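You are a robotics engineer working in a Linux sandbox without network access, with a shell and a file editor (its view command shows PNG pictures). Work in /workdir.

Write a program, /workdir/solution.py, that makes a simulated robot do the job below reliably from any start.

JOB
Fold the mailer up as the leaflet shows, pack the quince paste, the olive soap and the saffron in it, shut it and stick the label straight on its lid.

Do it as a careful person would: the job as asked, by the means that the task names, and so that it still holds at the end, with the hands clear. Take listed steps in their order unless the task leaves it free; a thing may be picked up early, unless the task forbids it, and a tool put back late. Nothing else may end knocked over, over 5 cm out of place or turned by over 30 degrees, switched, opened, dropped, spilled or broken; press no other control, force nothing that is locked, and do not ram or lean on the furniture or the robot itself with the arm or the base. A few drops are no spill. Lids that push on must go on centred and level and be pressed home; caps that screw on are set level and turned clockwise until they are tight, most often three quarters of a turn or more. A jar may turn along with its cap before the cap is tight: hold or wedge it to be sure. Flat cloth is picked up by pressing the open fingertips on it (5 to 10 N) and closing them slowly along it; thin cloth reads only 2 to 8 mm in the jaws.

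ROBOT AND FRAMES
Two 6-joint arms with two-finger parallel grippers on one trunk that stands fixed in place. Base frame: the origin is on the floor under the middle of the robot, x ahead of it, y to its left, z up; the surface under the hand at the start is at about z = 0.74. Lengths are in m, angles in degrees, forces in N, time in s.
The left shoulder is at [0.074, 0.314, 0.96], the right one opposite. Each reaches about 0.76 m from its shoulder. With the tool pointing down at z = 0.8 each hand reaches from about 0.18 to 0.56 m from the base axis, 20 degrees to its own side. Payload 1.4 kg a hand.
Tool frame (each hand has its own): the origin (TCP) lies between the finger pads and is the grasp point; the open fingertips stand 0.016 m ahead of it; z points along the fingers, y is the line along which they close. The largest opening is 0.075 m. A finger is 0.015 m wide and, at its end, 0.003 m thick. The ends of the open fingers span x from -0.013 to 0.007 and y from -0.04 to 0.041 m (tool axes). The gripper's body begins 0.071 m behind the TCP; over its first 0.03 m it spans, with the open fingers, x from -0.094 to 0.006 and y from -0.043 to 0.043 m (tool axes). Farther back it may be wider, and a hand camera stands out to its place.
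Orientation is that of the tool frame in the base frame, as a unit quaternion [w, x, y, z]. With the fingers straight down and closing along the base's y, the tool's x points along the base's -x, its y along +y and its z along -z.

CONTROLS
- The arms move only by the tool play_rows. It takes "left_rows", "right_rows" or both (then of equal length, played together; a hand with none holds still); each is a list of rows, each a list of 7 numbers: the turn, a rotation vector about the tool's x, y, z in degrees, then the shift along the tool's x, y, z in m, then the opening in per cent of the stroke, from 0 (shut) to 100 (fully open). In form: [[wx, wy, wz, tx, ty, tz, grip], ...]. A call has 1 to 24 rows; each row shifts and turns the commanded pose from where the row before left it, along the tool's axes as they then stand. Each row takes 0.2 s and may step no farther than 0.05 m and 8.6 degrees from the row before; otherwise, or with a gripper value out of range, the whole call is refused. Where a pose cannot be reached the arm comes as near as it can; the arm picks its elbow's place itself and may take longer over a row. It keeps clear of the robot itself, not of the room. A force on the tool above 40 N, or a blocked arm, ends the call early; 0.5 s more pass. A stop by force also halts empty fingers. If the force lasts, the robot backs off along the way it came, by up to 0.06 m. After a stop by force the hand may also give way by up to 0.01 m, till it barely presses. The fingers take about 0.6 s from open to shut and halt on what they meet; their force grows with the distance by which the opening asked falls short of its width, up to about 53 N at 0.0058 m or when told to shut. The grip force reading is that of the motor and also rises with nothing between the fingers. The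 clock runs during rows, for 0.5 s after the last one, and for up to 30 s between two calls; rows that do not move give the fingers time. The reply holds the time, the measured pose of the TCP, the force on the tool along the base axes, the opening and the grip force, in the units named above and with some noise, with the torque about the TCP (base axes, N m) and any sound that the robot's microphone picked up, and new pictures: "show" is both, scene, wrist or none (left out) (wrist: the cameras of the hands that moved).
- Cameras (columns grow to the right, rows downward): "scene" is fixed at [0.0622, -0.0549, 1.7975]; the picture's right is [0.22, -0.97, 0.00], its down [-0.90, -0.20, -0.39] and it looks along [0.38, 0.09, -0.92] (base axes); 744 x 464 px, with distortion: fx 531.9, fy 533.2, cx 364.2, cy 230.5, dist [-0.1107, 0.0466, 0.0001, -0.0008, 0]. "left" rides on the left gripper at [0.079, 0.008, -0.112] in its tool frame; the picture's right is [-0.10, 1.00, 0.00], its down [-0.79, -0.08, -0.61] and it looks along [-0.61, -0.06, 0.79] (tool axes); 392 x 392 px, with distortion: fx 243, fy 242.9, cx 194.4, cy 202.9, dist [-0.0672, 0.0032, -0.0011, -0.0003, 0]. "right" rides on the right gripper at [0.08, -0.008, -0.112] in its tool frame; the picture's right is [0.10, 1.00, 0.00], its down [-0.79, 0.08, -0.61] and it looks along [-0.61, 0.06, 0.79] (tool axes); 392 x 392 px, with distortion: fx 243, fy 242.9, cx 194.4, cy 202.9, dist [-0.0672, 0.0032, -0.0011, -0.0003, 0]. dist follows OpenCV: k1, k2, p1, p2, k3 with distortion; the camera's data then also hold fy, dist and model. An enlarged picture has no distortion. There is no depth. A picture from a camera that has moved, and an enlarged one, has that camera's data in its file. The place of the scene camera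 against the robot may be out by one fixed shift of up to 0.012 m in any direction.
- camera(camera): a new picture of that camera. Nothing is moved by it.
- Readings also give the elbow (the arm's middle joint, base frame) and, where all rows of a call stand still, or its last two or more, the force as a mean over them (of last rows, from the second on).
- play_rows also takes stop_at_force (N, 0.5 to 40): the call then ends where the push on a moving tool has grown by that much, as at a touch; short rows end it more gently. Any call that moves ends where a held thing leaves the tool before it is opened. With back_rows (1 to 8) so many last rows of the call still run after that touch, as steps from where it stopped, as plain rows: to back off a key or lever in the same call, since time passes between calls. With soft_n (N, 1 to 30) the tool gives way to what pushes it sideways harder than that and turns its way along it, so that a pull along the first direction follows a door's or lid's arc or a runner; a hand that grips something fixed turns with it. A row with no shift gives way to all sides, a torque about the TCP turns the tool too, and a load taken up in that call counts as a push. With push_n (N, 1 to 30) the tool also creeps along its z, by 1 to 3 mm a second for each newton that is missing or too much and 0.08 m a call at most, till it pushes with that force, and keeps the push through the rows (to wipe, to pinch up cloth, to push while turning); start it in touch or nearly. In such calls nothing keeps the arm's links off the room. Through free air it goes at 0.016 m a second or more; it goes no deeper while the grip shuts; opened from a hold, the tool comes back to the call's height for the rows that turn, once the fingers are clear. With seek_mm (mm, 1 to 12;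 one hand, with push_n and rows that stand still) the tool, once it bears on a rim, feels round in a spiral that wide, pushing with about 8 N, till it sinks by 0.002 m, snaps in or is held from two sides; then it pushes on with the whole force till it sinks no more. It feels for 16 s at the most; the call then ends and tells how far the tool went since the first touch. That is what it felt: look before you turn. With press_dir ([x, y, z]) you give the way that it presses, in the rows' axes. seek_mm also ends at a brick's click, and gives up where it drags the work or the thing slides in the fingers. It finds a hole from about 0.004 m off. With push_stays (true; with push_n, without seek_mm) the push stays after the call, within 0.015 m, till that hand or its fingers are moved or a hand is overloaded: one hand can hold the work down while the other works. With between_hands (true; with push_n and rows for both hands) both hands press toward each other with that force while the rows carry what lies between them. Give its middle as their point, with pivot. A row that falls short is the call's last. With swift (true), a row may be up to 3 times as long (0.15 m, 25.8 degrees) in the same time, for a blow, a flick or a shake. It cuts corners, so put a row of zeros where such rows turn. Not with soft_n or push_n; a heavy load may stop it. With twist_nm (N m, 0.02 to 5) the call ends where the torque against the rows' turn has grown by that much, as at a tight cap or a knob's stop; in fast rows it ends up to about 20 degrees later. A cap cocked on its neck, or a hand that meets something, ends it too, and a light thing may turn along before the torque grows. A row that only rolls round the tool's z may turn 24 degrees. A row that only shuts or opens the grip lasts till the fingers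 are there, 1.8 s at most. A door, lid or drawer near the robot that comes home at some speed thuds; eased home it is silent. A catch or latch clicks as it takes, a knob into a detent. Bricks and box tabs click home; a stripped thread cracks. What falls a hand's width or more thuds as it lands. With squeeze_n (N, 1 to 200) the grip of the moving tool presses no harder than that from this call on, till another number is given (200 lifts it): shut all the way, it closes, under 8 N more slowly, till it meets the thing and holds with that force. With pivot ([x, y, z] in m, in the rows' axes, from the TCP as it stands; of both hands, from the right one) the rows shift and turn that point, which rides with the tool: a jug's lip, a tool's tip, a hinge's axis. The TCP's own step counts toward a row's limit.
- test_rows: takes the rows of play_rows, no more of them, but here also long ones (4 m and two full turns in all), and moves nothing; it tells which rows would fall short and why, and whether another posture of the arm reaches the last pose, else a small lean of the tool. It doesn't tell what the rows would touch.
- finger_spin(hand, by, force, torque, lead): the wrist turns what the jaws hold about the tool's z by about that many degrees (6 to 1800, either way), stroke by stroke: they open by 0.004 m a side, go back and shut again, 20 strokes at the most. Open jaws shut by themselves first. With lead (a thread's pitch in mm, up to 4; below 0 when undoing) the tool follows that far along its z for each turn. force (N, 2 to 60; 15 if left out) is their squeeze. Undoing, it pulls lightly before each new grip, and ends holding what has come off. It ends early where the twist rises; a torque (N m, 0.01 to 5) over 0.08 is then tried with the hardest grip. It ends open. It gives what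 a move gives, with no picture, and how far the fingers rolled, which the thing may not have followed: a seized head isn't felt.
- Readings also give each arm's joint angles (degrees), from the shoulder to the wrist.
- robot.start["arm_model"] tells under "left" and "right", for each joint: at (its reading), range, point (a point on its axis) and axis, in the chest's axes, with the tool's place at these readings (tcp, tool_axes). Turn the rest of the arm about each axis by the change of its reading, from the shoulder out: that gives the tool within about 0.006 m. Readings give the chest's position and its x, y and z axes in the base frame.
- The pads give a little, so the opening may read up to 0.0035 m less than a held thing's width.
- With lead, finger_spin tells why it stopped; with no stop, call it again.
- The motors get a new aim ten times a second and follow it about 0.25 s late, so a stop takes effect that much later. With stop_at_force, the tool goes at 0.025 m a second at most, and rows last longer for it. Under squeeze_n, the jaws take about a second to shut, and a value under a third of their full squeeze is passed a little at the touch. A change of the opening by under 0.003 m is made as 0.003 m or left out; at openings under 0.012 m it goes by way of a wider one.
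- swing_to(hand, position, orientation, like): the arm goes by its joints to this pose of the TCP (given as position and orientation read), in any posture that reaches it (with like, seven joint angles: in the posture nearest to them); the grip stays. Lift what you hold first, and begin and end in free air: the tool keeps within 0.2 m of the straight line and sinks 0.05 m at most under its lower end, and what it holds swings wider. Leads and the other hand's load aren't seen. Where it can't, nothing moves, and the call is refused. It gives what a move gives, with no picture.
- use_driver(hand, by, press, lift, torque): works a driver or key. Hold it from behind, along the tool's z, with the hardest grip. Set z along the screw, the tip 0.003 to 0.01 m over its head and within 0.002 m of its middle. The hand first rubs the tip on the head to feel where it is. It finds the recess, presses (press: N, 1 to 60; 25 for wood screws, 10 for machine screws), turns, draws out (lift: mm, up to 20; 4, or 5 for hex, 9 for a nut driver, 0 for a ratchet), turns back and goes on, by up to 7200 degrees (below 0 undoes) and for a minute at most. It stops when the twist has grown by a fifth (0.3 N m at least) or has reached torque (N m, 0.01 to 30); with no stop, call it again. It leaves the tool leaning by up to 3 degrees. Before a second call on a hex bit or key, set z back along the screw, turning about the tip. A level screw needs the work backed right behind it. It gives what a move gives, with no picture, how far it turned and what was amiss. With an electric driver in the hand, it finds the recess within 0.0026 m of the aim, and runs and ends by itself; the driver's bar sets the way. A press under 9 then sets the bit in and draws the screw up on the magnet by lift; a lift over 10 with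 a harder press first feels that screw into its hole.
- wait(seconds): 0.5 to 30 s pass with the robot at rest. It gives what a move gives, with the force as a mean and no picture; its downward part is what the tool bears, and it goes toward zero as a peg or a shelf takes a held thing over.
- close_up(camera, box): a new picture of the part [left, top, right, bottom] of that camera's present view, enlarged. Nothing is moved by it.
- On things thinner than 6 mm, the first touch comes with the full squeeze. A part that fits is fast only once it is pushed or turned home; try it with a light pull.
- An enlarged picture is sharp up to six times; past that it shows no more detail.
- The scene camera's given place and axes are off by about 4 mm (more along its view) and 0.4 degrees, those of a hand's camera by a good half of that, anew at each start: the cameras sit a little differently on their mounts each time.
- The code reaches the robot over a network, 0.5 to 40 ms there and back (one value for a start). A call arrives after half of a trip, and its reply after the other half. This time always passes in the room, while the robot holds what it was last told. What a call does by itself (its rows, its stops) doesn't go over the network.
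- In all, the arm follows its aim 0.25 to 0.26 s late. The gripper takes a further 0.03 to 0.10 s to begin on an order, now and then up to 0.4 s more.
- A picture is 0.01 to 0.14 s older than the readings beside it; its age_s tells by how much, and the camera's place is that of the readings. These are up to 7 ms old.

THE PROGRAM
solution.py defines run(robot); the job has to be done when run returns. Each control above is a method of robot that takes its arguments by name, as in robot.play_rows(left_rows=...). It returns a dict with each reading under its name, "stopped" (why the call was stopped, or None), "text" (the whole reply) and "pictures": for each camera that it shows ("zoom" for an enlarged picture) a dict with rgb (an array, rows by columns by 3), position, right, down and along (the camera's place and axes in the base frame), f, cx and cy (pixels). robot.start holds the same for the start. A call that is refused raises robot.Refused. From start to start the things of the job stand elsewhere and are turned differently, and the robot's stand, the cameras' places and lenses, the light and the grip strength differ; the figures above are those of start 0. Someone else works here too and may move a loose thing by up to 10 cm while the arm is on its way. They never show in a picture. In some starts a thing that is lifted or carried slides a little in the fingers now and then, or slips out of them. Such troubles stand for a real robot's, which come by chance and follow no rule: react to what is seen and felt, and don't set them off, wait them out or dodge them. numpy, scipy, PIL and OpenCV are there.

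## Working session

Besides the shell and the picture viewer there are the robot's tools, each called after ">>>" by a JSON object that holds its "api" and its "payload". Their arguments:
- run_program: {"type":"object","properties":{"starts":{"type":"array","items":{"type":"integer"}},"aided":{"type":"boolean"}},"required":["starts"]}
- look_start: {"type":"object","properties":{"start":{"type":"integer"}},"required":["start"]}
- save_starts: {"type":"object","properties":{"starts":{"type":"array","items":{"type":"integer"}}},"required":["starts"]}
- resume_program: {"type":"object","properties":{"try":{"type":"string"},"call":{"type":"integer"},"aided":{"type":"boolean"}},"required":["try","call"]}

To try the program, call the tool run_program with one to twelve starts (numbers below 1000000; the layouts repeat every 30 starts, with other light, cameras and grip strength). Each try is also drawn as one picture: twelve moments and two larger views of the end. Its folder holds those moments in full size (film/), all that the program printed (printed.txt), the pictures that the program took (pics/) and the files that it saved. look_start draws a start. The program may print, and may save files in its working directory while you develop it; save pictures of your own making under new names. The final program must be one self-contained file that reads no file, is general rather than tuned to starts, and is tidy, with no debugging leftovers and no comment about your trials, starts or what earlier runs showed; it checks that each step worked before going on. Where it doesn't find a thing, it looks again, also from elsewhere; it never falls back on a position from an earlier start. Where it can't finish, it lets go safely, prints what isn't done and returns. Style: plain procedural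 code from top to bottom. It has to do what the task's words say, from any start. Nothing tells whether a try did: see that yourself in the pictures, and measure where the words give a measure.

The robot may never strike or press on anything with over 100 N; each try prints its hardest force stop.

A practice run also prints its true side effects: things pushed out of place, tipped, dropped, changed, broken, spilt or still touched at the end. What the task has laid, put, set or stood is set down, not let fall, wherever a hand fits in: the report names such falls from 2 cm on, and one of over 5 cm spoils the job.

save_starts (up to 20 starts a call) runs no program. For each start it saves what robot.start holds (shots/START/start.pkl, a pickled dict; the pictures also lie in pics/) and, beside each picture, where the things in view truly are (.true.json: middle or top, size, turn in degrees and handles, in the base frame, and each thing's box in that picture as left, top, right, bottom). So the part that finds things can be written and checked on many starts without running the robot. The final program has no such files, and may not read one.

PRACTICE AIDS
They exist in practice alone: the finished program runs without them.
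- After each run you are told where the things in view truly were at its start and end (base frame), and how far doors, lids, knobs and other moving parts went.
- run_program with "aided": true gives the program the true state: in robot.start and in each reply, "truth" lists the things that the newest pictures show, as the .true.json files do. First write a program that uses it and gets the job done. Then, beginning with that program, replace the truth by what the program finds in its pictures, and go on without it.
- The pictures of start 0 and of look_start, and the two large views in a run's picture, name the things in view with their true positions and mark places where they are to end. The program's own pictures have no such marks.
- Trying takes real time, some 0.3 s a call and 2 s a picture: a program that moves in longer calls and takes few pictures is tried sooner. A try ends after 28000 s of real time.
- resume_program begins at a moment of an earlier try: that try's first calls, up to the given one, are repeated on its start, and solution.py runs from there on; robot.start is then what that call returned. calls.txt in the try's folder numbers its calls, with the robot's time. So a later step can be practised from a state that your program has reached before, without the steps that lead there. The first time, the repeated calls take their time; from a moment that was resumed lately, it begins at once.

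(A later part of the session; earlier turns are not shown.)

>>> {"api": "run_program", "payload": {"starts": [223,224,225,226,227,228,229,230,231,232,246,259], "aided": true}}

```text
start 223: the program ran to its end; ended at 1096 s after 1086 calls; force stops 0; side effects: none; picture: runs/114_start223/film.png
truly, at the start (base frame, m): mailer middle [0.45, 0.16, 0.741], turned -136.0 degrees; quince paste middle [0.417, 0.514, 0.749], turned -128.0 degrees; mailer inside top [0.452, 0.157, 0.743], turned -136.0 degrees; olive soap middle [0.412, 0.386, 0.749], turned 118.0 degrees; saffron middle [0.285, -0.298, 0.748], turned -97.0 degrees; label middle [0.572, -0.291, 0.815], turned -78.0 degrees; mailer front wall middle [0.389, 0.221, 0.741], turned to 0.0 degrees (shut 90.0, open 0.0); mailer right front ear middle [0.309, 0.141, 0.741], turned to -0.0 degrees (shut 90.0, open 0.0); mailer left front ear middle [0.472, 0.3, 0.741], turned to -0.0 degrees (shut 90.0, open 0.0); mailer right outer wall middle [0.359, 0.072, 0.741], turned to -0.0 degrees (shut 90.0, open 0.0); mailer right wall top middle [0.334, 0.047, 0.741], turned to 0.0 degrees (shut 90.0, open 0.0); mailer right inner wall middle [0.309, 0.022, 0.741], turned to 0.0 degrees (shut 90.0, open 0.0); mailer left outer wall middle [0.54, 0.248, 0.741], turned to -0.0 degrees (shut 90.0, open 0.0); mailer back wall middle [0.51, 0.098, 0.741], turned to -0.0 degrees (shut 90.0, open 0.0); mailer left wall top middle [0.565, 0.273, 0.741], turned to 0.0 degrees (shut 90.0, open 0.0); mailer right back ear middle [0.428, 0.019, 0.741], turned to 0.0 degrees (shut 90.0, open 0.0)
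truly, at the end (base frame, m): mailer middle [0.411, 0.084, 0.741], turned -89.0 degrees; label middle [0.408, 0.065, 0.806], turned -88.0 degrees; mailer left wall top middle [0.409, 0.174, 0.807], turned to 80.2 degrees (shut 90.0, open 0.0); mailer left front ear middle [0.379, 0.173, 0.773], turned to 89.5 degrees (shut 90.0, open 0.0); mailer left outer wall middle [0.409, 0.177, 0.774], turned to 89.7 degrees (shut 90.0, open 0.0); mailer left inner wall middle [0.409, 0.17, 0.776], turned to 99.0 degrees (shut 90.0, open 0.0); mailer left lid wing middle [0.411, 0.162, 0.781], turned to 99.1 degrees (shut 90.0, open 0.0)
truly, parts that move: mailer front wall turns from 90 (shut) to 0 (open) degrees: 0 at the start, 0 to 159 on the way, 89.4 at the end; mailer right front ear turns from 90 (shut) to 0 (open) degrees: -0 at the start, -70.6 to 141.5 on the way, 89.5 at the end; mailer left front ear turns from 90 (shut) to 0 (open) degrees: -0 at the start, -70.6 to 143.7 on the way, 89.5 at the end; mailer right outer wall turns from 90 (shut) to 0 (open) degrees: -0 at the start, -0 to 90.4 on the way, 89.6 at the end; mailer right wall top turns from 90 (shut) to 0 (open) degrees: 0 at the start, 0 to 98.5 on the way, 80.8 at the end; mailer right inner wall turns from 90 (shut) to 0 (open) degrees: 0 at the start, 0 to 98.8 on the way, 98.5 at the end; mailer left outer wall turns from 90 (shut) to 0 (open) degrees: -0 at the start, -0 to 90.4 on the way, 89.7 at the end; mailer back wall turns from 90 (shut) to 0 (open) degrees: -0 at the start, -0 to 160.2 on the way, 91 at the end

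start 224: the program ran to its end; ended at 1161 s after 1169 calls; force stops 0; side effects: none; picture: runs/114_start224/film.png
truly, at the start (base frame, m): mailer middle [0.509, 0.035, 0.741], turned -157.0 degrees; quince paste middle [0.426, 0.251, 0.749], turned -124.0 degrees; olive soap middle [0.579, 0.296, 0.749], turned -40.0 degrees; saffron middle [0.334, -0.195, 0.748], turned 109.0 degrees; label middle [0.419, -0.346, 0.815], turned -72.0 degrees; mailer right inner wall middle [0.327, -0.041, 0.741], turned to 0.0 degrees (shut 90.0, open 0.0); mailer right wall top middle [0.359, -0.028, 0.741], turned to 0.0 degrees (shut 90.0, open 0.0); mailer right outer wall middle [0.392, -0.014, 0.741], turned to -0.0 degrees (shut 90.0, open 0.0); mailer right back ear middle [0.437, -0.087, 0.741], turned to 0.0 degrees (shut 90.0, open 0.0); mailer right lid wing middle [0.478, -0.164, 0.741], turned to 0.0 degrees (shut 90.0, open 0.0); mailer right front ear middle [0.371, 0.069, 0.741], turned to -0.0 degrees (shut 90.0, open 0.0); mailer back wall middle [0.542, -0.045, 0.741], turned to -0.0 degrees (shut 90.0, open 0.0); label feeder middle [0.458, -0.333, 0.777], turned -72.0 degrees; mailer lid middle [0.575, -0.123, 0.741], turned to -0.0 degrees (shut 90.0, open 0.0); mailer front wall middle [0.475, 0.115, 0.741], turned to 0.0 degrees (shut 90.0, open 0.0); mailer tuck flap middle [0.607, -0.197, 0.741], turned to -0.0 degrees (shut 90.0, open 0.0)
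truly, at the end (base frame, m): mailer middle [0.417, 0.104, 0.741], turned -88.0 degrees; label middle [0.416, 0.086, 0.806], turned -89.0 degrees; label feeder middle [0.458, -0.333, 0.777], turned -72.0 degrees; mailer left wall top middle [0.415, 0.194, 0.807], turned to 80.3 degrees (shut 90.0, open 0.0); mailer left front ear middle [0.384, 0.193, 0.773], turned to 89.5 degrees (shut 90.0, open 0.0); mailer left outer wall middle [0.415, 0.197, 0.774], turned to 89.7 degrees (shut 90.0, open 0.0); mailer left inner wall middle [0.415, 0.19, 0.776], turned to 99.0 degrees (shut 90.0, open 0.0); mailer left lid wing middle [0.417, 0.182, 0.781], turned to 99.4 degrees (shut 90.0, open 0.0)
truly, parts that move: mailer right inner wall turns from 90 (shut) to 0 (open) degrees: 0 at the start, 0 to 98.9 on the way, 98.7 at the end; mailer right wall top turns from 90 (shut) to 0 (open) degrees: 0 at the start, 0 to 99.3 on the way, 80.6 at the end; mailer right outer wall turns from 90 (shut) to 0 (open) degrees: -0 at the start, -0 to 90.4 on the way, 89.6 at the end; mailer right back ear turns from 90 (shut) to 0 (open) degrees: 0 at the start, -70.5 to 150.7 on the way, 89.5 at the end; mailer right lid wing turns from 90 (shut) to 0 (open) degrees: 0 at the start, -1.5 to 172 on the way, 98.5 at the end; mailer right front ear turns from 90 (shut) to 0 (open) degrees: -0 at the start, -52.5 to 143.9 on the way, 89.5 at the end; mailer back wall turns from 90 (shut) to 0 (open) degrees: -0 at the start, -0 to 158.8 on the way, 91 at the end; mailer lid turns from 90 (shut) to 0 (open) degrees: -0 at the start, -30.2 to 91.5 on the way, 91.5 at the end

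start 225: the program ran to its end; ended at 1146 s after 1145 calls; force stops 0; side effects: none; picture: runs/114_start225/film.png
truly, at the start (base frame, m): mailer middle [0.408, -0.028, 0.741], turned -9.0 degrees; quince paste middle [0.325, 0.422, 0.749], turned 145.0 degrees; mailer inside top [0.409, -0.024, 0.743], turned -9.0 degrees; olive soap middle [0.264, 0.285, 0.749], turned -21.0 degrees; saffron middle [0.272, -0.2, 0.748], turned -16.0 degrees; label middle [0.398, -0.232, 0.815], turned -119.0 degrees; mailer left lid wing middle [0.331, 0.158, 0.741], turned to 0.0 degrees (shut 90.0, open 0.0); mailer left front ear middle [0.282, -0.094, 0.741], turned to -0.0 degrees (shut 90.0, open 0.0); mailer front wall middle [0.394, -0.113, 0.741], turned to 0.0 degrees (shut 90.0, open 0.0); mailer lid middle [0.435, 0.141, 0.741], turned to -0.0 degrees (shut 90.0, open 0.0); mailer left outer wall middle [0.284, -0.008, 0.741], turned to -0.0 degrees (shut 90.0, open 0.0); mailer tuck flap middle [0.448, 0.221, 0.741], turned to -0.0 degrees (shut 90.0, open 0.0); mailer left back ear middle [0.309, 0.074, 0.741], turned to 0.0 degrees (shut 90.0, open 0.0); mailer left wall top middle [0.248, -0.002, 0.741], turned to 0.0 degrees (shut 90.0, open 0.0); mailer back wall middle [0.422, 0.058, 0.741], turned to -0.0 degrees (shut 90.0, open 0.0); mailer left inner wall middle [0.214, 0.003, 0.741], turned to 0.0 degrees (shut 90.0, open 0.0)
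truly, at the end (base frame, m): label middle [0.408, 0.088, 0.806], turned -86.0 degrees; label feeder middle [0.433, -0.251, 0.777], turned -119.0 degrees; mailer left wall top middle [0.405, 0.195, 0.807], turned to 80.6 degrees (shut 90.0, open 0.0); mailer left outer wall middle [0.405, 0.198, 0.774], turned to 89.6 degrees (shut 90.0, open 0.0); mailer left inner wall middle [0.405, 0.191, 0.776], turned to 98.7 degrees (shut 90.0, open 0.0); mailer left lid wing middle [0.407, 0.183, 0.781], turned to 99.2 degrees (shut 90.0, open 0.0)
truly, parts that move: mailer left lid wing turns from 90 (shut) to 0 (open) degrees: 0 at the start, -0.1 to 172 on the way, 99.2 at the end; mailer left front ear turns from 90 (shut) to 0 (open) degrees: -0 at the start, -49.2 to 143.6 on the way, 89.5 at the end; mailer front wall turns from 90 (shut) to 0 (open) degrees: 0 at the start, 0 to 152.8 on the way, 89.3 at the end; mailer lid turns from 90 (shut) to 0 (open) degrees: -0 at the start, -28.4 to 91.5 on the way, 91.5 at the end; mailer left outer wall turns from 90 (shut) to 0 (open) degrees: -0 at the start, -0 to 90.4 on the way, 89.6 at the end; mailer tuck flap turns from 90 (shut) to 0 (open) degrees: -0 at the start, -0 to 115.2 on the way, 88.1 at the end; mailer left back ear turns from 90 (shut) to 0 (open) degrees: 0 at the start, -69.7 to 172 on the way, 89.5 at the end; mailer left wall top turns from 90 (shut) to 0 (open) degrees: 0 at the start, 0 to 98.6 on the way, 80.6 at the end

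start 226: the program ran to its end; ended at 1165 s after 1171 calls; force stops 1, the hardest at 40 N; side effects: none; picture: runs/114_start226/film.png
truly, at the start (base frame, m): mailer middle [0.424, 0.078, 0.741], turned -98.0 degrees; quince paste middle [0.352, 0.529, 0.749], turned -54.0 degrees; mailer inside top [0.428, 0.077, 0.743], turned -98.0 degrees; olive soap middle [0.505, 0.405, 0.749], turned -149.0 degrees; saffron middle [0.607, -0.169, 0.748], turned -33.0 degrees; label middle [0.413, -0.236, 0.815], turned -74.0 degrees; mailer right front ear middle [0.325, -0.024, 0.741], turned to -0.0 degrees (shut 90.0, open 0.0); mailer right wall top middle [0.403, -0.083, 0.741], turned to 0.0 degrees (shut 90.0, open 0.0); mailer right outer wall middle [0.407, -0.047, 0.741], turned to -0.0 degrees (shut 90.0, open 0.0); mailer right inner wall middle [0.398, -0.118, 0.741], turned to 0.0 degrees (shut 90.0, open 0.0); mailer front wall middle [0.338, 0.089, 0.741], turned to 0.0 degrees (shut 90.0, open 0.0); label feeder middle [0.452, -0.224, 0.777], turned -74.0 degrees; mailer right back ear middle [0.493, -0.046, 0.741], turned to 0.0 degrees (shut 90.0, open 0.0); mailer back wall middle [0.51, 0.066, 0.741], turned to -0.0 degrees (shut 90.0, open 0.0); mailer left front ear middle [0.355, 0.202, 0.741], turned to -0.0 degrees (shut 90.0, open 0.0); mailer left outer wall middle [0.441, 0.203, 0.741], turned to -0.0 degrees (shut 90.0, open 0.0)
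truly, at the end (base frame, m): mailer middle [0.421, 0.089, 0.741], turned -88.0 degrees; label middle [0.415, 0.07, 0.806], turned -88.0 degrees; mailer left wall top middle [0.419, 0.18, 0.807], turned to 81.6 degrees (shut 90.0, open 0.0); mailer left front ear middle [0.389, 0.179, 0.773], turned to 89.5 degrees (shut 90.0, open 0.0); mailer left outer wall middle [0.419, 0.183, 0.774], turned to 89.6 degrees (shut 90.0, open 0.0); mailer left inner wall middle [0.419, 0.176, 0.776], turned to 97.7 degrees (shut 90.0, open 0.0); label feeder middle [0.452, -0.224, 0.777], turned -74.0 degrees; mailer left lid wing middle [0.421, 0.167, 0.781], turned to 99.4 degrees (shut 90.0, open 0.0)
truly, parts that move: mailer right front ear turns from 90 (shut) to 0 (open) degrees: -0 at the start, -32.8 to 143 on the way, 89.5 at the end; mailer right wall top turns from 90 (shut) to 0 (open) degrees: 0 at the start, 0 to 98.8 on the way, 80.6 at the end; mailer right outer wall turns from 90 (shut) to 0 (open) degrees: -0 at the start, -0 to 90.4 on the way, 89.6 at the end; mailer right inner wall turns from 90 (shut) to 0 (open) degrees: 0 at the start, 0 to 99 on the way, 98.7 at the end; mailer front wall turns from 90 (shut) to 0 (open) degrees: 0 at the start, 0 to 148.4 on the way, 89.3 at the end; mailer right back ear turns from 90 (shut) to 0 (open) degrees: 0 at the start, -72.2 to 143.2 on the way, 89.5 at the end; mailer back wall turns from 90 (shut) to 0 (open) degrees: -0 at the start, -0.4 to 159.3 on the way, 91 at the end; mailer left front ear turns from 90 (shut) to 0 (open) degrees: -0 at the start, -32.8 to 144.1 on the way, 89.5 at the end

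start 227: the program ran to its end; ended at 1176 s after 1163 calls; force stops 0; side effects: none; picture: runs/114_start227/film.png
truly, at the start (base frame, m): mailer middle [0.448, 0.041, 0.741], turned -90.0 degrees; quince paste middle [0.472, 0.465, 0.749], turned 80.0 degrees; mailer inside top [0.452, 0.041, 0.743], turned -90.0 degrees; olive soap middle [0.565, 0.322, 0.749], turned -5.0 degrees; saffron middle [0.635, -0.158, 0.748], turned 13.0 degrees; label middle [0.539, -0.303, 0.815], turned -65.0 degrees; mailer left front ear middle [0.364, 0.155, 0.741], turned to -0.0 degrees (shut 90.0, open 0.0); mailer left wall top middle [0.449, 0.203, 0.741], turned to 0.0 degrees (shut 90.0, open 0.0); mailer left outer wall middle [0.449, 0.167, 0.741], turned to -0.0 degrees (shut 90.0, open 0.0); mailer left inner wall middle [0.449, 0.238, 0.741], turned to 0.0 degrees (shut 90.0, open 0.0); mailer front wall middle [0.362, 0.042, 0.741], turned to 0.0 degrees (shut 90.0, open 0.0); mailer left back ear middle [0.534, 0.154, 0.741], turned to 0.0 degrees (shut 90.0, open 0.0); mailer back wall middle [0.535, 0.041, 0.741], turned to -0.0 degrees (shut 90.0, open 0.0); mailer right front ear middle [0.363, -0.072, 0.741], turned to -0.0 degrees (shut 90.0, open 0.0); mailer left lid wing middle [0.62, 0.146, 0.741], turned to 0.0 degrees (shut 90.0, open 0.0); label feeder middle [0.576, -0.285, 0.777], turned -65.0 degrees
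truly, at the end (base frame, m): mailer middle [0.418, 0.107, 0.741], turned -93.0 degrees; label middle [0.413, 0.089, 0.806], turned -93.0 degrees; mailer left wall top middle [0.423, 0.197, 0.807], turned to 80.8 degrees (shut 90.0, open 0.0); mailer left front ear middle [0.392, 0.199, 0.773], turned to 89.5 degrees (shut 90.0, open 0.0); mailer left outer wall middle [0.423, 0.201, 0.774], turned to 89.6 degrees (shut 90.0, open 0.0); mailer left inner wall middle [0.423, 0.194, 0.776], turned to 98.5 degrees (shut 90.0, open 0.0); mailer left lid wing middle [0.424, 0.185, 0.781], turned to 99.4 degrees (shut 90.0, open 0.0)
truly, parts that move: mailer left front ear turns from 90 (shut) to 0 (open) degrees: -0 at the start, -34.8 to 143.8 on the way, 89.5 at the end; mailer left wall top turns from 90 (shut) to 0 (open) degrees: 0 at the start, 0 to 99.1 on the way, 80.8 at the end; mailer left outer wall turns from 90 (shut) to 0 (open) degrees: -0 at the start, -0.1 to 90.4 on the way, 89.6 at the end; mailer left inner wall turns from 90 (shut) to 0 (open) degrees: 0 at the start, 0 to 106.1 on the way, 98.5 at the end; mailer front wall turns from 90 (shut) to 0 (open) degrees: 0 at the start, 0 to 148.9 on the way, 89.4 at the end; mailer left back ear turns from 90 (shut) to 0 (open) degrees: 0 at the start, -74 to 163.1 on the way, 89.5 at the end; mailer back wall turns from 90 (shut) to 0 (open) degrees: -0 at the start, -0.1 to 159.9 on the way, 91 at the end; mailer right front ear turns from 90 (shut) to 0 (open) degrees: -0 at the start, -34.8 to 146.9 on the way, 89.5 at the end

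start 228: the program ran to its end; ended at 1110 s after 1117 calls; force stops 0; side effects: none; picture: runs/114_start228/film.png
truly, at the start (base frame, m): mailer middle [0.389, 0.11, 0.741], turned -113.0 degrees; quince paste middle [0.389, 0.381, 0.749], turned 5.0 degrees; mailer inside top [0.392, 0.108, 0.743], turned -113.0 degrees; olive soap middle [0.585, 0.374, 0.749], turned -111.0 degrees; saffron middle [0.277, -0.175, 0.748], turned -94.0 degrees; label middle [0.488, -0.302, 0.815], turned -61.0 degrees; mailer left front ear middle [0.354, 0.247, 0.741], turned to -0.0 degrees (shut 90.0, open 0.0); mailer right inner wall middle [0.313, -0.072, 0.741], turned to 0.0 degrees (shut 90.0, open 0.0); mailer right wall top middle [0.327, -0.04, 0.741], turned to 0.0 degrees (shut 90.0, open 0.0); mailer right front ear middle [0.267, 0.037, 0.741], turned to -0.0 degrees (shut 90.0, open 0.0); mailer right outer wall middle [0.341, -0.007, 0.741], turned to -0.0 degrees (shut 90.0, open 0.0); mailer left wall top middle [0.451, 0.259, 0.741], turned to 0.0 degrees (shut 90.0, open 0.0); mailer left outer wall middle [0.437, 0.226, 0.741], turned to -0.0 degrees (shut 90.0, open 0.0); mailer left inner wall middle [0.464, 0.292, 0.741], turned to 0.0 degrees (shut 90.0, open 0.0); mailer right back ear middle [0.424, -0.028, 0.741], turned to 0.0 degrees (shut 90.0, open 0.0); mailer front wall middle [0.309, 0.143, 0.741], turned to 0.0 degrees (shut 90.0, open 0.0)
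truly, at the end (base frame, m): mailer middle [0.414, 0.094, 0.741], turned -87.0 degrees; label middle [0.413, 0.074, 0.806], turned -88.0 degrees; mailer left wall top middle [0.41, 0.184, 0.807], turned to 83.1 degrees (shut 90.0, open 0.0); mailer left front ear middle [0.379, 0.182, 0.773], turned to 89.5 degrees (shut 90.0, open 0.0); mailer left outer wall middle [0.41, 0.187, 0.774], turned to 89.6 degrees (shut 90.0, open 0.0); mailer left inner wall middle [0.41, 0.18, 0.775], turned to 96.3 degrees (shut 90.0, open 0.0); mailer left lid wing middle [0.412, 0.172, 0.781], turned to 99.2 degrees (shut 90.0, open 0.0); label feeder middle [0.524, -0.282, 0.777], turned -61.0 degrees
truly, parts that move: mailer left front ear turns from 90 (shut) to 0 (open) degrees: -0 at the start, -70 to 143.9 on the way, 89.5 at the end; mailer right inner wall turns from 90 (shut) to 0 (open) degrees: 0 at the start, 0 to 110.3 on the way, 95.1 at the end; mailer right wall top turns from 90 (shut) to 0 (open) degrees: 0 at the start, 0 to 98.2 on the way, 84.2 at the end; mailer right front ear turns from 90 (shut) to 0 (open) degrees: -0 at the start, -70 to 144.8 on the way, 89.5 at the end; mailer right outer wall turns from 90 (shut) to 0 (open) degrees: -0 at the start, -0 to 90.4 on the way, 89.6 at the end; mailer left wall top turns from 90 (shut) to 0 (open) degrees: 0 at the start, 0 to 98.9 on the way, 83.1 at the end; mailer left outer wall turns from 90 (shut) to 0 (open) degrees: -0 at the start, -0 to 90.4 on the way, 89.6 at the end; mailer left inner wall turns from 90 (shut) to 0 (open) degrees: 0 at the start, 0 to 111.2 on the way, 96.3 at the end

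start 229: the program ran to its end; ended at 1249 s after 1218 calls; force stops 0; side effects: none; picture: runs/114_start229/film.png
truly, at the start (base frame, m): mailer middle [0.445, 0.057, 0.741], turned -102.0 degrees; quince paste middle [0.455, 0.404, 0.749], turned -130.0 degrees; mailer inside top [0.449, 0.057, 0.743], turned -102.0 degrees; olive soap middle [0.69, 0.205, 0.749], turned -26.0 degrees; saffron middle [0.705, -0.121, 0.748], turned 51.0 degrees; label middle [0.513, -0.293, 0.815], turned -74.0 degrees; mailer front wall middle [0.361, 0.076, 0.741], turned to 0.0 degrees (shut 90.0, open 0.0); mailer left front ear middle [0.386, 0.187, 0.741], turned to -0.0 degrees (shut 90.0, open 0.0); mailer left outer wall middle [0.472, 0.181, 0.741], turned to -0.0 degrees (shut 90.0, open 0.0); mailer right front ear middle [0.338, -0.036, 0.741], turned to -0.0 degrees (shut 90.0, open 0.0); mailer left wall top middle [0.479, 0.216, 0.741], turned to 0.0 degrees (shut 90.0, open 0.0); mailer left inner wall middle [0.487, 0.25, 0.741], turned to 0.0 degrees (shut 90.0, open 0.0); mailer right outer wall middle [0.419, -0.066, 0.741], turned to -0.0 degrees (shut 90.0, open 0.0); mailer left back ear middle [0.552, 0.151, 0.741], turned to 0.0 degrees (shut 90.0, open 0.0); mailer back wall middle [0.53, 0.039, 0.741], turned to -0.0 degrees (shut 90.0, open 0.0); mailer right wall top middle [0.411, -0.101, 0.741], turned to 0.0 degrees (shut 90.0, open 0.0)
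truly, at the end (base frame, m): mailer middle [0.408, 0.102, 0.741], turned -88.0 degrees; label middle [0.404, 0.084, 0.806], turned -88.0 degrees; mailer left wall top middle [0.405, 0.192, 0.807], turned to 81.2 degrees (shut 90.0, open 0.0); mailer left front ear middle [0.375, 0.191, 0.773], turned to 89.5 degrees (shut 90.0, open 0.0); mailer left outer wall middle [0.405, 0.196, 0.774], turned to 89.6 degrees (shut 90.0, open 0.0); mailer left inner wall middle [0.406, 0.189, 0.776], turned to 98.1 degrees (shut 90.0, open 0.0); mailer left lid wing middle [0.407, 0.18, 0.781], turned to 99.5 degrees (shut 90.0, open 0.0); label feeder middle [0.552, -0.281, 0.777], turned -74.0 degrees
truly, parts that move: mailer front wall turns from 90 (shut) to 0 (open) degrees: 0 at the start, 0 to 147.5 on the way, 89.3 at the end; mailer left front ear turns from 90 (shut) to 0 (open) degrees: -0 at the start, -29 to 145.4 on the way, 89.5 at the end; mailer left outer wall turns from 90 (shut) to 0 (open) degrees: -0 at the start, -0.1 to 90.4 on the way, 89.6 at the end; mailer right front ear turns from 90 (shut) to 0 (open) degrees: -0 at the start, -29 to 143.1 on the way, 89.5 at the end; mailer left wall top turns from 90 (shut) to 0 (open) degrees: 0 at the start, 0 to 99 on the way, 81.2 at the end; mailer left inner wall turns from 90 (shut) to 0 (open) degrees: 0 at the start, 0 to 111.5 on the way, 98.1 at the end; mailer right outer wall turns from 90 (shut) to 0 (open) degrees: -0 at the start, -0 to 90.4 on the way, 89.6 at the end; mailer left back ear turns from 90 (shut) to 0 (open) degrees: 0 at the start, -74.9 to 159.2 on the way, 89.5 at the end

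start 230: the program ran to its end; ended at 175 s after 220 calls; force stops 0; side effects: none; picture: runs/114_start230/film.png
truly, at the start (base frame, m): mailer middle [0.425, 0.083, 0.741], turned -74.0 degrees; quince paste middle [0.514, 0.508, 0.749], turned 19.0 degrees; mailer inside top [0.429, 0.085, 0.743], turned -74.0 degrees; olive soap middle [0.65, 0.37, 0.749], turned 179.0 degrees; saffron middle [0.448, -0.226, 0.748], turned 137.0 degrees; label middle [0.552, -0.162, 0.815], turned -125.0 degrees; mailer left inner wall middle [0.37, 0.273, 0.741], turned to 0.0 degrees (shut 90.0, open 0.0); mailer left wall top middle [0.38, 0.239, 0.741], turned to 0.0 degrees (shut 90.0, open 0.0); mailer left outer wall middle [0.39, 0.204, 0.741], turned to -0.0 degrees (shut 90.0, open 0.0); mailer left front ear middle [0.312, 0.169, 0.741], turned to -0.0 degrees (shut 90.0, open 0.0); mailer left back ear middle [0.475, 0.216, 0.741], turned to 0.0 degrees (shut 90.0, open 0.0); mailer right front ear middle [0.375, -0.05, 0.741], turned to -0.0 degrees (shut 90.0, open 0.0); mailer front wall middle [0.342, 0.059, 0.741], turned to -0.0 degrees (shut 90.0, open 0.0); mailer left lid wing middle [0.56, 0.233, 0.741], turned to 0.0 degrees (shut 90.0, open 0.0); mailer back wall middle [0.508, 0.108, 0.741], turned to -0.0 degrees (shut 90.0, open 0.0); mailer right outer wall middle [0.46, -0.038, 0.741], turned to -0.0 degrees (shut 90.0, open 0.0)
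truly, at the end (base frame, m): mailer middle [0.413, 0.125, 0.742], turned -11.0 degrees; quince paste middle [0.514, 0.508, 0.749], turned 19.0 degrees; olive soap middle [0.379, 0.497, 0.749], turned -148.0 degrees; saffron middle [0.448, -0.226, 0.748], turned 137.0 degrees; label middle [0.552, -0.162, 0.815], turned -125.0 degrees; mailer left lid wing middle [0.342, 0.314, 0.742], turned to 0.0 degrees (shut 90.0, open 0.0); mailer tuck flap middle [0.461, 0.373, 0.742], turned to 0.0 degrees (shut 90.0, open 0.0); mailer left back ear middle [0.318, 0.23, 0.742], turned to 0.1 degrees (shut 90.0, open 0.0); mailer lid middle [0.446, 0.294, 0.741], turned to 0.0 degrees (shut 90.0, open 0.0); mailer left inner wall middle [0.22, 0.163, 0.741], turned to -0.0 degrees (shut 90.0, open 0.0); mailer left wall top middle [0.254, 0.156, 0.741], turned to -0.0 degrees (shut 90.0, open 0.0); mailer left outer wall middle [0.29, 0.149, 0.741], turned to -0.0 degrees (shut 90.0, open 0.0); mailer back wall middle [0.43, 0.21, 0.742], turned to -0.0 degrees (shut 90.0, open 0.0)
truly, parts that move: mailer left inner wall turns from 90 (shut) to 0 (open) degrees: 0 at the start, 0 to 0 on the way, -0 at the end; mailer left wall top turns from 90 (shut) to 0 (open) degrees: 0 at the start, 0 to 0 on the way, -0 at the end; mailer left outer wall turns from 90 (shut) to 0 (open) degrees: -0 at the start, -0 to -0 on the way, -0 at the end; mailer left front ear turns from 90 (shut) to 0 (open) degrees: -0 at the start, -0 to -0 on the way, 0 at the end; mailer left back ear turns from 90 (shut) to 0 (open) degrees: 0 at the start, 0 to 0.1 on the way, 0.1 at the end; mailer right front ear turns from 90 (shut) to 0 (open) degrees: -0 at the start, -0 to -0 on the way, 0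 at the end; mailer front wall turns from 90 (shut) to 0 (open) degrees: -0 at the start, -0 to -0 on the way, -0 at the end; mailer left lid wing turns from 90 (shut) to 0 (open) degrees: 0 at the start, 0 to 0 on the way, 0 at the end

start 231: the program ran to its end; ended at 1144 s after 1118 calls; force stops 0; side effects: none; picture: runs/114_start231/film.png
truly, at the start (base frame, m): mailer middle [0.407, 0.077, 0.741], turned -107.0 degrees; quince paste middle [0.584, 0.261, 0.749], turned -57.0 degrees; mailer inside top [0.411, 0.076, 0.743], turned -107.0 degrees; olive soap middle [0.437, 0.372, 0.749], turned -78.0 degrees; saffron middle [0.356, -0.282, 0.748], turned 75.0 degrees; label middle [0.602, -0.193, 0.815], turned -57.0 degrees; mailer front wall middle [0.324, 0.102, 0.741], turned to 0.0 degrees (shut 90.0, open 0.0); mailer right front ear middle [0.293, -0.008, 0.741], turned to -0.0 degrees (shut 90.0, open 0.0); mailer left front ear middle [0.358, 0.211, 0.741], turned to -0.0 degrees (shut 90.0, open 0.0); mailer right inner wall middle [0.351, -0.112, 0.741], turned to 0.0 degrees (shut 90.0, open 0.0); mailer right wall top middle [0.361, -0.078, 0.741], turned to 0.0 degrees (shut 90.0, open 0.0); mailer right outer wall middle [0.371, -0.044, 0.741], turned to -0.0 degrees (shut 90.0, open 0.0); mailer left outer wall middle [0.443, 0.198, 0.741], turned to -0.0 degrees (shut 90.0, open 0.0); mailer left wall top middle [0.453, 0.232, 0.741], turned to 0.0 degrees (shut 90.0, open 0.0); mailer right back ear middle [0.456, -0.056, 0.741], turned to 0.0 degrees (shut 90.0, open 0.0); mailer left inner wall middle [0.463, 0.266, 0.741], turned to 0.0 degrees (shut 90.0, open 0.0)
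truly, at the end (base frame, m): mailer middle [0.41, 0.114, 0.741], turned -90.0 degrees; label middle [0.406, 0.094, 0.806], turned -90.0 degrees; mailer left wall top middle [0.41, 0.204, 0.807], turned to 80.4 degrees (shut 90.0, open 0.0); mailer left front ear middle [0.379, 0.204, 0.773], turned to 89.5 degrees (shut 90.0, open 0.0); mailer left outer wall middle [0.41, 0.207, 0.774], turned to 89.7 degrees (shut 90.0, open 0.0); mailer left inner wall middle [0.41, 0.2, 0.776], turned to 98.9 degrees (shut 90.0, open 0.0); mailer left lid wing middle [0.411, 0.192, 0.781], turned to 99.5 degrees (shut 90.0, open 0.0)
truly, parts that move: mailer front wall turns from 90 (shut) to 0 (open) degrees: 0 at the start, 0 to 150.7 on the way, 89.3 at the end; mailer right front ear turns from 90 (shut) to 0 (open) degrees: -0 at the start, -41.9 to 143 on the way, 89.5 at the end; mailer left front ear turns from 90 (shut) to 0 (open) degrees: -0 at the start, -41.9 to 145.9 on the way, 89.5 at the end; mailer right inner wall turns from 90 (shut) to 0 (open) degrees: 0 at the start, 0 to 98.9 on the way, 98.7 at the end; mailer right wall top turns from 90 (shut) to 0 (open) degrees: 0 at the start, 0 to 99 on the way, 80.6 at the end; mailer right outer wall turns from 90 (shut) to 0 (open) degrees: -0 at the start, -0 to 90.4 on the way, 89.6 at the end; mailer left outer wall turns from 90 (shut) to 0 (open) degrees: -0 at the start, -0 to 90.4 on the way, 89.7 at the end; mailer left wall top turns from 90 (shut) to 0 (open) degrees: 0 at the start, 0 to 98.9 on the way, 80.4 at the end

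start 232: the program ran to its end; ended at 1138 s after 1157 calls; force stops 0; side effects: none; picture: runs/114_start232/film.png
truly, at the start (base frame, m): mailer middle [0.474, 0.163, 0.741], turned 141.0 degrees; quince paste middle [0.41, 0.432, 0.749], turned 112.0 degrees; mailer inside top [0.471, 0.16, 0.743], turned 141.0 degrees; olive soap middle [0.524, 0.504, 0.749], turned 166.0 degrees; saffron middle [0.47, -0.162, 0.748], turned -166.0 degrees; label middle [0.617, -0.183, 0.815], turned -106.0 degrees; mailer right inner wall middle [0.32, 0.286, 0.741], turned to -0.0 degrees (shut 90.0, open 0.0); mailer right wall top middle [0.347, 0.264, 0.741], turned to -0.0 degrees (shut 90.0, open 0.0); mailer right outer wall middle [0.375, 0.242, 0.741], turned to -0.0 degrees (shut 90.0, open 0.0); mailer right front ear middle [0.438, 0.3, 0.741], turned to -0.0 degrees (shut 90.0, open 0.0); mailer right back ear middle [0.332, 0.168, 0.741], turned to 0.0 degrees (shut 90.0, open 0.0); mailer front wall middle [0.527, 0.23, 0.741], turned to 0.0 degrees (shut 90.0, open 0.0); mailer right lid wing middle [0.284, 0.095, 0.741], turned to -0.0 degrees (shut 90.0, open 0.0); mailer back wall middle [0.419, 0.095, 0.741], turned to -0.0 degrees (shut 90.0, open 0.0); mailer lid middle [0.366, 0.029, 0.741], turned to -0.0 degrees (shut 90.0, open 0.0); mailer left front ear middle [0.616, 0.158, 0.741], turned to -0.0 degrees (shut 90.0, open 0.0)
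truly, at the end (base frame, m): mailer middle [0.414, 0.094, 0.741], turned -90.0 degrees; label middle [0.414, 0.075, 0.806], turned -89.0 degrees; mailer left wall top middle [0.413, 0.184, 0.807], turned to 80.8 degrees (shut 90.0, open 0.0); mailer left outer wall middle [0.413, 0.188, 0.774], turned to 89.6 degrees (shut 90.0, open 0.0); mailer left inner wall middle [0.413, 0.181, 0.776], turned to 98.5 degrees (shut 90.0, open 0.0); mailer left lid wing middle [0.415, 0.172, 0.781], turned to 99.1 degrees (shut 90.0, open 0.0)
truly, parts that move: mailer right inner wall turns from 90 (shut) to 0 (open) degrees: -0 at the start, -0 to 110.2 on the way, 99.3 at the end; mailer right wall top turns from 90 (shut) to 0 (open) degrees: -0 at the start, -0 to 99.3 on the way, 79.9 at the end; mailer right outer wall turns from 90 (shut) to 0 (open) degrees: -0 at the start, -0 to 90.4 on the way, 89.7 at the end; mailer right front ear turns from 90 (shut) to 0 (open) degrees: -0 at the start, -73.2 to 142.1 on the way, 89.5 at the end; mailer right back ear turns from 90 (shut) to 0 (open) degrees: 0 at the start, -71.6 to 146.2 on the way, 89.5 at the end; mailer front wall turns from 90 (shut) to 0 (open) degrees: 0 at the start, 0 to 159.8 on the way, 89.3 at the end; mailer right lid wing turns from 90 (shut) to 0 (open) degrees: -0 at the start, -1.2 to 172 on the way, 99.6 at the end; mailer back wall turns from 90 (shut) to 0 (open) degrees: -0 at the start, -0 to 159.1 on the way, 91 at the end

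start 246: the program ran to its end; ended at 1042 s after 1055 calls; force stops 0; side effects: none; picture: runs/114_start246/film.png
truly, at the start (base frame, m): mailer middle [0.375, 0.099, 0.741], turned -94.0 degrees; quince paste middle [0.376, 0.475, 0.749], turned 48.0 degrees; mailer inside top [0.379, 0.099, 0.743], turned -94.0 degrees; olive soap middle [0.537, 0.481, 0.749], turned 96.0 degrees; saffron middle [0.35, -0.19, 0.748], turned 175.0 degrees; label middle [0.565, -0.252, 0.815], turned -50.0 degrees; mailer right front ear middle [0.282, -0.008, 0.741], turned to -0.0 degrees (shut 90.0, open 0.0); mailer right wall top middle [0.363, -0.062, 0.741], turned to 0.0 degrees (shut 90.0, open 0.0); mailer right outer wall middle [0.366, -0.027, 0.741], turned to -0.0 degrees (shut 90.0, open 0.0); mailer right inner wall middle [0.36, -0.098, 0.741], turned to 0.0 degrees (shut 90.0, open 0.0); mailer front wall middle [0.289, 0.105, 0.741], turned to 0.0 degrees (shut 90.0, open 0.0); mailer right back ear middle [0.451, -0.021, 0.741], turned to 0.0 degrees (shut 90.0, open 0.0); mailer back wall middle [0.461, 0.093, 0.741], turned to -0.0 degrees (shut 90.0, open 0.0); mailer left front ear middle [0.298, 0.219, 0.741], turned to -0.0 degrees (shut 90.0, open 0.0); mailer right lid wing middle [0.538, -0.019, 0.741], turned to 0.0 degrees (shut 90.0, open 0.0); mailer left outer wall middle [0.384, 0.225, 0.741], turned to -0.0 degrees (shut 90.0, open 0.0)
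truly, at the end (base frame, m): mailer middle [0.409, 0.107, 0.741], turned -87.0 degrees; label middle [0.408, 0.09, 0.806], turned -87.0 degrees; mailer left wall top middle [0.404, 0.197, 0.807], turned to 80.9 degrees (shut 90.0, open 0.0); mailer left front ear middle [0.374, 0.196, 0.773], turned to 89.5 degrees (shut 90.0, open 0.0); mailer left outer wall middle [0.404, 0.201, 0.774], turned to 89.6 degrees (shut 90.0, open 0.0); mailer left inner wall middle [0.404, 0.194, 0.776], turned to 98.4 degrees (shut 90.0, open 0.0); mailer left lid wing middle [0.406, 0.186, 0.781], turned to 99.0 degrees (shut 90.0, open 0.0)
truly, parts that move: mailer right front ear turns from 90 (shut) to 0 (open) degrees: -0 at the start, -29.9 to 142 on the way, 89.5 at the end; mailer right wall top turns from 90 (shut) to 0 (open) degrees: 0 at the start, 0 to 98.9 on the way, 80.6 at the end; mailer right outer wall turns from 90 (shut) to 0 (open) degrees: -0 at the start, -0 to 90.4 on the way, 89.6 at the end; mailer right inner wall turns from 90 (shut) to 0 (open) degrees: 0 at the start, 0 to 98.9 on the way, 98.7 at the end; mailer front wall turns from 90 (shut) to 0 (open) degrees: 0 at the start, 0 to 147.7 on the way, 89.4 at the end; mailer right back ear turns from 90 (shut) to 0 (open) degrees: 0 at the start, -73.6 to 142.7 on the way, 89.5 at the end; mailer back wall turns from 90 (shut) to 0 (open) degrees: -0 at the start, -0 to 159.8 on the way, 91 at the end; mailer left front ear turns from 90 (shut) to 0 (open) degrees: -0 at the start, -29.9 to 143.4 on the way, 89.5 at the end

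start 259: the program ran to its end; ended at 1531 s after 1317 calls; force stops 0; side effects: none; picture: runs/114_start259/film.png
truly, at the start (base frame, m): mailer middle [0.445, 0.057, 0.741], turned -102.0 degrees; quince paste middle [0.455, 0.404, 0.749], turned -130.0 degrees; mailer inside top [0.449, 0.057, 0.743], turned -102.0 degrees; olive soap middle [0.69, 0.205, 0.749], turned -26.0 degrees; saffron middle [0.705, -0.121, 0.748], turned 51.0 degrees; label middle [0.513, -0.293, 0.815], turned -74.0 degrees; mailer left front ear middle [0.386, 0.187, 0.741], turned to -0.0 degrees (shut 90.0, open 0.0); mailer front wall middle [0.361, 0.076, 0.741], turned to 0.0 degrees (shut 90.0, open 0.0); mailer left outer wall middle [0.472, 0.181, 0.741], turned to -0.0 degrees (shut 90.0, open 0.0); mailer left wall top middle [0.479, 0.216, 0.741], turned to 0.0 degrees (shut 90.0, open 0.0); mailer right front ear middle [0.338, -0.036, 0.741], turned to -0.0 degrees (shut 90.0, open 0.0); mailer left inner wall middle [0.487, 0.25, 0.741], turned to 0.0 degrees (shut 90.0, open 0.0); label feeder middle [0.553, -0.281, 0.777], turned -74.0 degrees; mailer right outer wall middle [0.419, -0.066, 0.741], turned to -0.0 degrees (shut 90.0, open 0.0); mailer left back ear middle [0.552, 0.151, 0.741], turned to 0.0 degrees (shut 90.0, open 0.0); mailer back wall middle [0.53, 0.039, 0.741], turned to -0.0 degrees (shut 90.0, open 0.0)
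truly, at the end (base frame, m): mailer middle [0.414, 0.107, 0.741], turned -89.0 degrees; label middle [0.413, 0.084, 0.806], turned -90.0 degrees; mailer left wall top middle [0.412, 0.197, 0.807], turned to 80.4 degrees (shut 90.0, open 0.0); mailer left front ear middle [0.381, 0.196, 0.773], turned to 89.5 degrees (shut 90.0, open 0.0); mailer left outer wall middle [0.412, 0.2, 0.774], turned to 89.6 degrees (shut 90.0, open 0.0); mailer left inner wall middle [0.412, 0.193, 0.776], turned to 98.9 degrees (shut 90.0, open 0.0); mailer left lid wing middle [0.414, 0.185, 0.781], turned to 99.6 degrees (shut 90.0, open 0.0); label feeder middle [0.552, -0.281, 0.777], turned -74.0 degrees
truly, parts that move: mailer left front ear turns from 90 (shut) to 0 (open) degrees: -0 at the start, -34.5 to 142.3 on the way, 89.5 at the end; mailer front wall turns from 90 (shut) to 0 (open) degrees: 0 at the start, 0 to 148.8 on the way, 89.3 at the end; mailer left outer wall turns from 90 (shut) to 0 (open) degrees: -0 at the start, -0.1 to 90.4 on the way, 89.6 at the end; mailer left wall top turns from 90 (shut) to 0 (open) degrees: 0 at the start, 0 to 98.9 on the way, 80.4 at the end; mailer right front ear turns from 90 (shut) to 0 (open) degrees: -0 at the start, -34.5 to 141.6 on the way, 89.5 at the end; mailer left inner wall turns from 90 (shut) to 0 (open) degrees: 0 at the start, 0 to 99 on the way, 98.9 at the end; mailer right outer wall turns from 90 (shut) to 0 (open) degrees: -0 at the start, -0 to 90.4 on the way, 89.6 at the end; mailer left back ear turns from 90 (shut) to 0 (open) degrees: 0 at the start, -69.7 to 171.2 on the way, 89.5 at the end
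```

```bash
cd /workdir; grep -E "FAIL|TROUBLE|PRINT|!!|Error" runs/114_start*/log.txt | grep -v click | cut -c10-260; cat runs/114_start230/log.txt | cut -c1-200; cat runs/114_start230/printed.txt
```

```text
start226/log.txt:  !! 239 break_crease:1498 stopped in row 7 (left hand): the force on the tool passed its limit at 40 N (the readings are from after the stop); the commanded pose is now the measured one  
start226/log.txt:.break_crease(front,-0.045,0.0643) @227-239 TROUBLE stopped in row 7 (left hand): the force on the tool passed its limit at 40 N (the readings are from after the stop); the commanded pose is now the measured one M(405,99,-5.3) t0 mine
start226/log.txt:FAIL stopped in row 7 (left hand): the force on the tool passed its limit at 40 N (the readings are from after the stop); the commanded pose is now the measured one ['lift_flaps:1516', 'fold:1509', '<lambda>:1516', 'break_crease:1498'
start226/log.txt:PRINT Trouble: stopped in row 7 (left hand): the force on the tool passed its limit at 40 N (the readings are from after the stop); the commanded pose is no
start229/log.txt:..pick(olive soap,left,0,28) @806-822 TROUBLE stopped in row 5 (left hand): the held thing left the tool; the commanded pose is now the measured one M(398,108,-107.8) t0 mine[2.5,-3.0,0.1] ba90 fr90 LBE90 LFE90 LI98 LO90 LT81 li-13 RB
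start230/log.txt:FAIL the flat mailer is not to be seen ['lay_out:1431', 'find_blank:2257', 'find_blank:708', 'spot_blank:703'] @148
start230/log.txt:PRINT Trouble: the flat mailer is not to be seen.
start230/log.txt:FAIL the flat mailer is not to be seen ['lay_out:1425', 'find_blank:2257', 'find_blank:708', 'spot_blank:703'] @174
start230/log.txt:PRINT Trouble: the flat mailer is not to be seen.
start230/log.txt:FAIL the flat mailer is not to be seen ['lay_out:1425', 'find_blank:2257', 'find_blank:708', 'spot_blank:703'] @200
start230/log.txt:PRINT Trouble: the flat mailer is not to be seen.
start230/log.txt:TROUBLE gave up []
start232/log.txt:  !! 1043 let_go:1665   left hand out of reach, approached as far as the arm can: row 1 (row 1: the arm can't take that pose from this posture; short by 0.0 m and 3.0 degrees)
start246/log.txt:.pick(olive soap,left,270,20,0) @72-88 TROUBLE stopped in row 6 (left hand): the held thing left the tool; the commanded pose is now the measured one M(374,93,-94.1) t0 mine[0.0,0.0,-0.0] 
== 0 survey @0 0s real 0s cpu 0s
.sight(left) @4-28 28s 3 views miss[1.8 1.4 1. ] err[ 0.2 -1.8  0.7 -0.3  1.9  2.6] [ -1. -11.  -2.]
.sight(right) @28-44 49s 3 views miss[0.8 0.9 0.5] err[-0.3 -1.5  1.3  0.7  1.6  0.4] [ 3. -1. -1.]
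.find(label) @44-46 49s (548,-171,-125.6) off[0.7,-1.3,-0.4]
.find(olive soap) @46-48 49s (652,358,-3.4) off[-2.8,2.8,177.8]
.find(quince paste) @48-50 49s (516,498,18.2) off[1.8,-2.2,-0.6]
.find(saffron) @50-52 49s (444,-233,135.1) off[2.0,0.2,-1.7]
== 1 clear_table @52 49s real 58s cpu 4s
.find(label) @52-54 49s (548,-170,-125.9) off[0.5,-1.4,-0.7]
.find(olive soap) @54-56 49s (652,359,-3.7) off[-2.8,2.3,177.4]
.find(quince paste) @56-58 49s (517,497,17.6) off[2.0,-3.0,-1.2]
.find(saffron) @58-60 49s (444,-234,135.4) off[1.6,0.3,-1.4]
.pick(olive soap,left,0,35,0) @63-79 67s True (649,360,178.8) in box[-212.9,295.1,-107.0] z0.856 t1
.find(olive soap) @91-101 82s (376,488,33.5) off[3.1,-0.7,-178.3]
.find(quince paste) @101-103 82s (516,497,18.2) off[1.4,-2.8,-0.6]
.find(saffron) @103-105 82s (443,-233,135.7) off[2.0,0.4,-1.1]
== 2 lay_out @105 82s real 103s cpu 6s
.drag((380,160,-26.2)) @108-118 101s M(381,162,-41.2) t0 mine[89.3,-37.4,-33.0] 
.drag((410,100,0.0)) @128-138 124s M(411,117,-11.2) t0 mine[-38.6,37.2,-30.0] 
FAIL the flat mailer is not to be seen ['lay_out:1431', 'find_blank:2257', 'find_blank:708', 'spot_blank:703'] @148
PRINT Trouble: the flat mailer is not to be seen.
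.withdraw() @149-163 139s M(411,117,-11.2) t0 mine[-38.6,37.2,-30.0] 
FAIL the flat mailer is not to be seen ['lay_out:1425', 'find_blank:2257', 'find_blank:708', 'spot_blank:703'] @174
PRINT Trouble: the flat mailer is not to be seen.
.withdraw() @175-189 155s M(411,117,-11.2) t0 mine[-38.6,37.2,-30.0] 
FAIL the flat mailer is not to be seen ['lay_out:1425', 'find_blank:2257', 'find_blank:708', 'spot_blank:703'] @200
PRINT Trouble: the flat mailer is not to be seen.
.withdraw() @201-215 171s M(411,117,-11.2) t0 mine[-38.6,37.2,-30.0] 
TROUBLE gave up []
== end @220 174s real 212s cpu 12s M(411,117,-11.2) t0 mine[-38.6,37.2,-30.0] 
```

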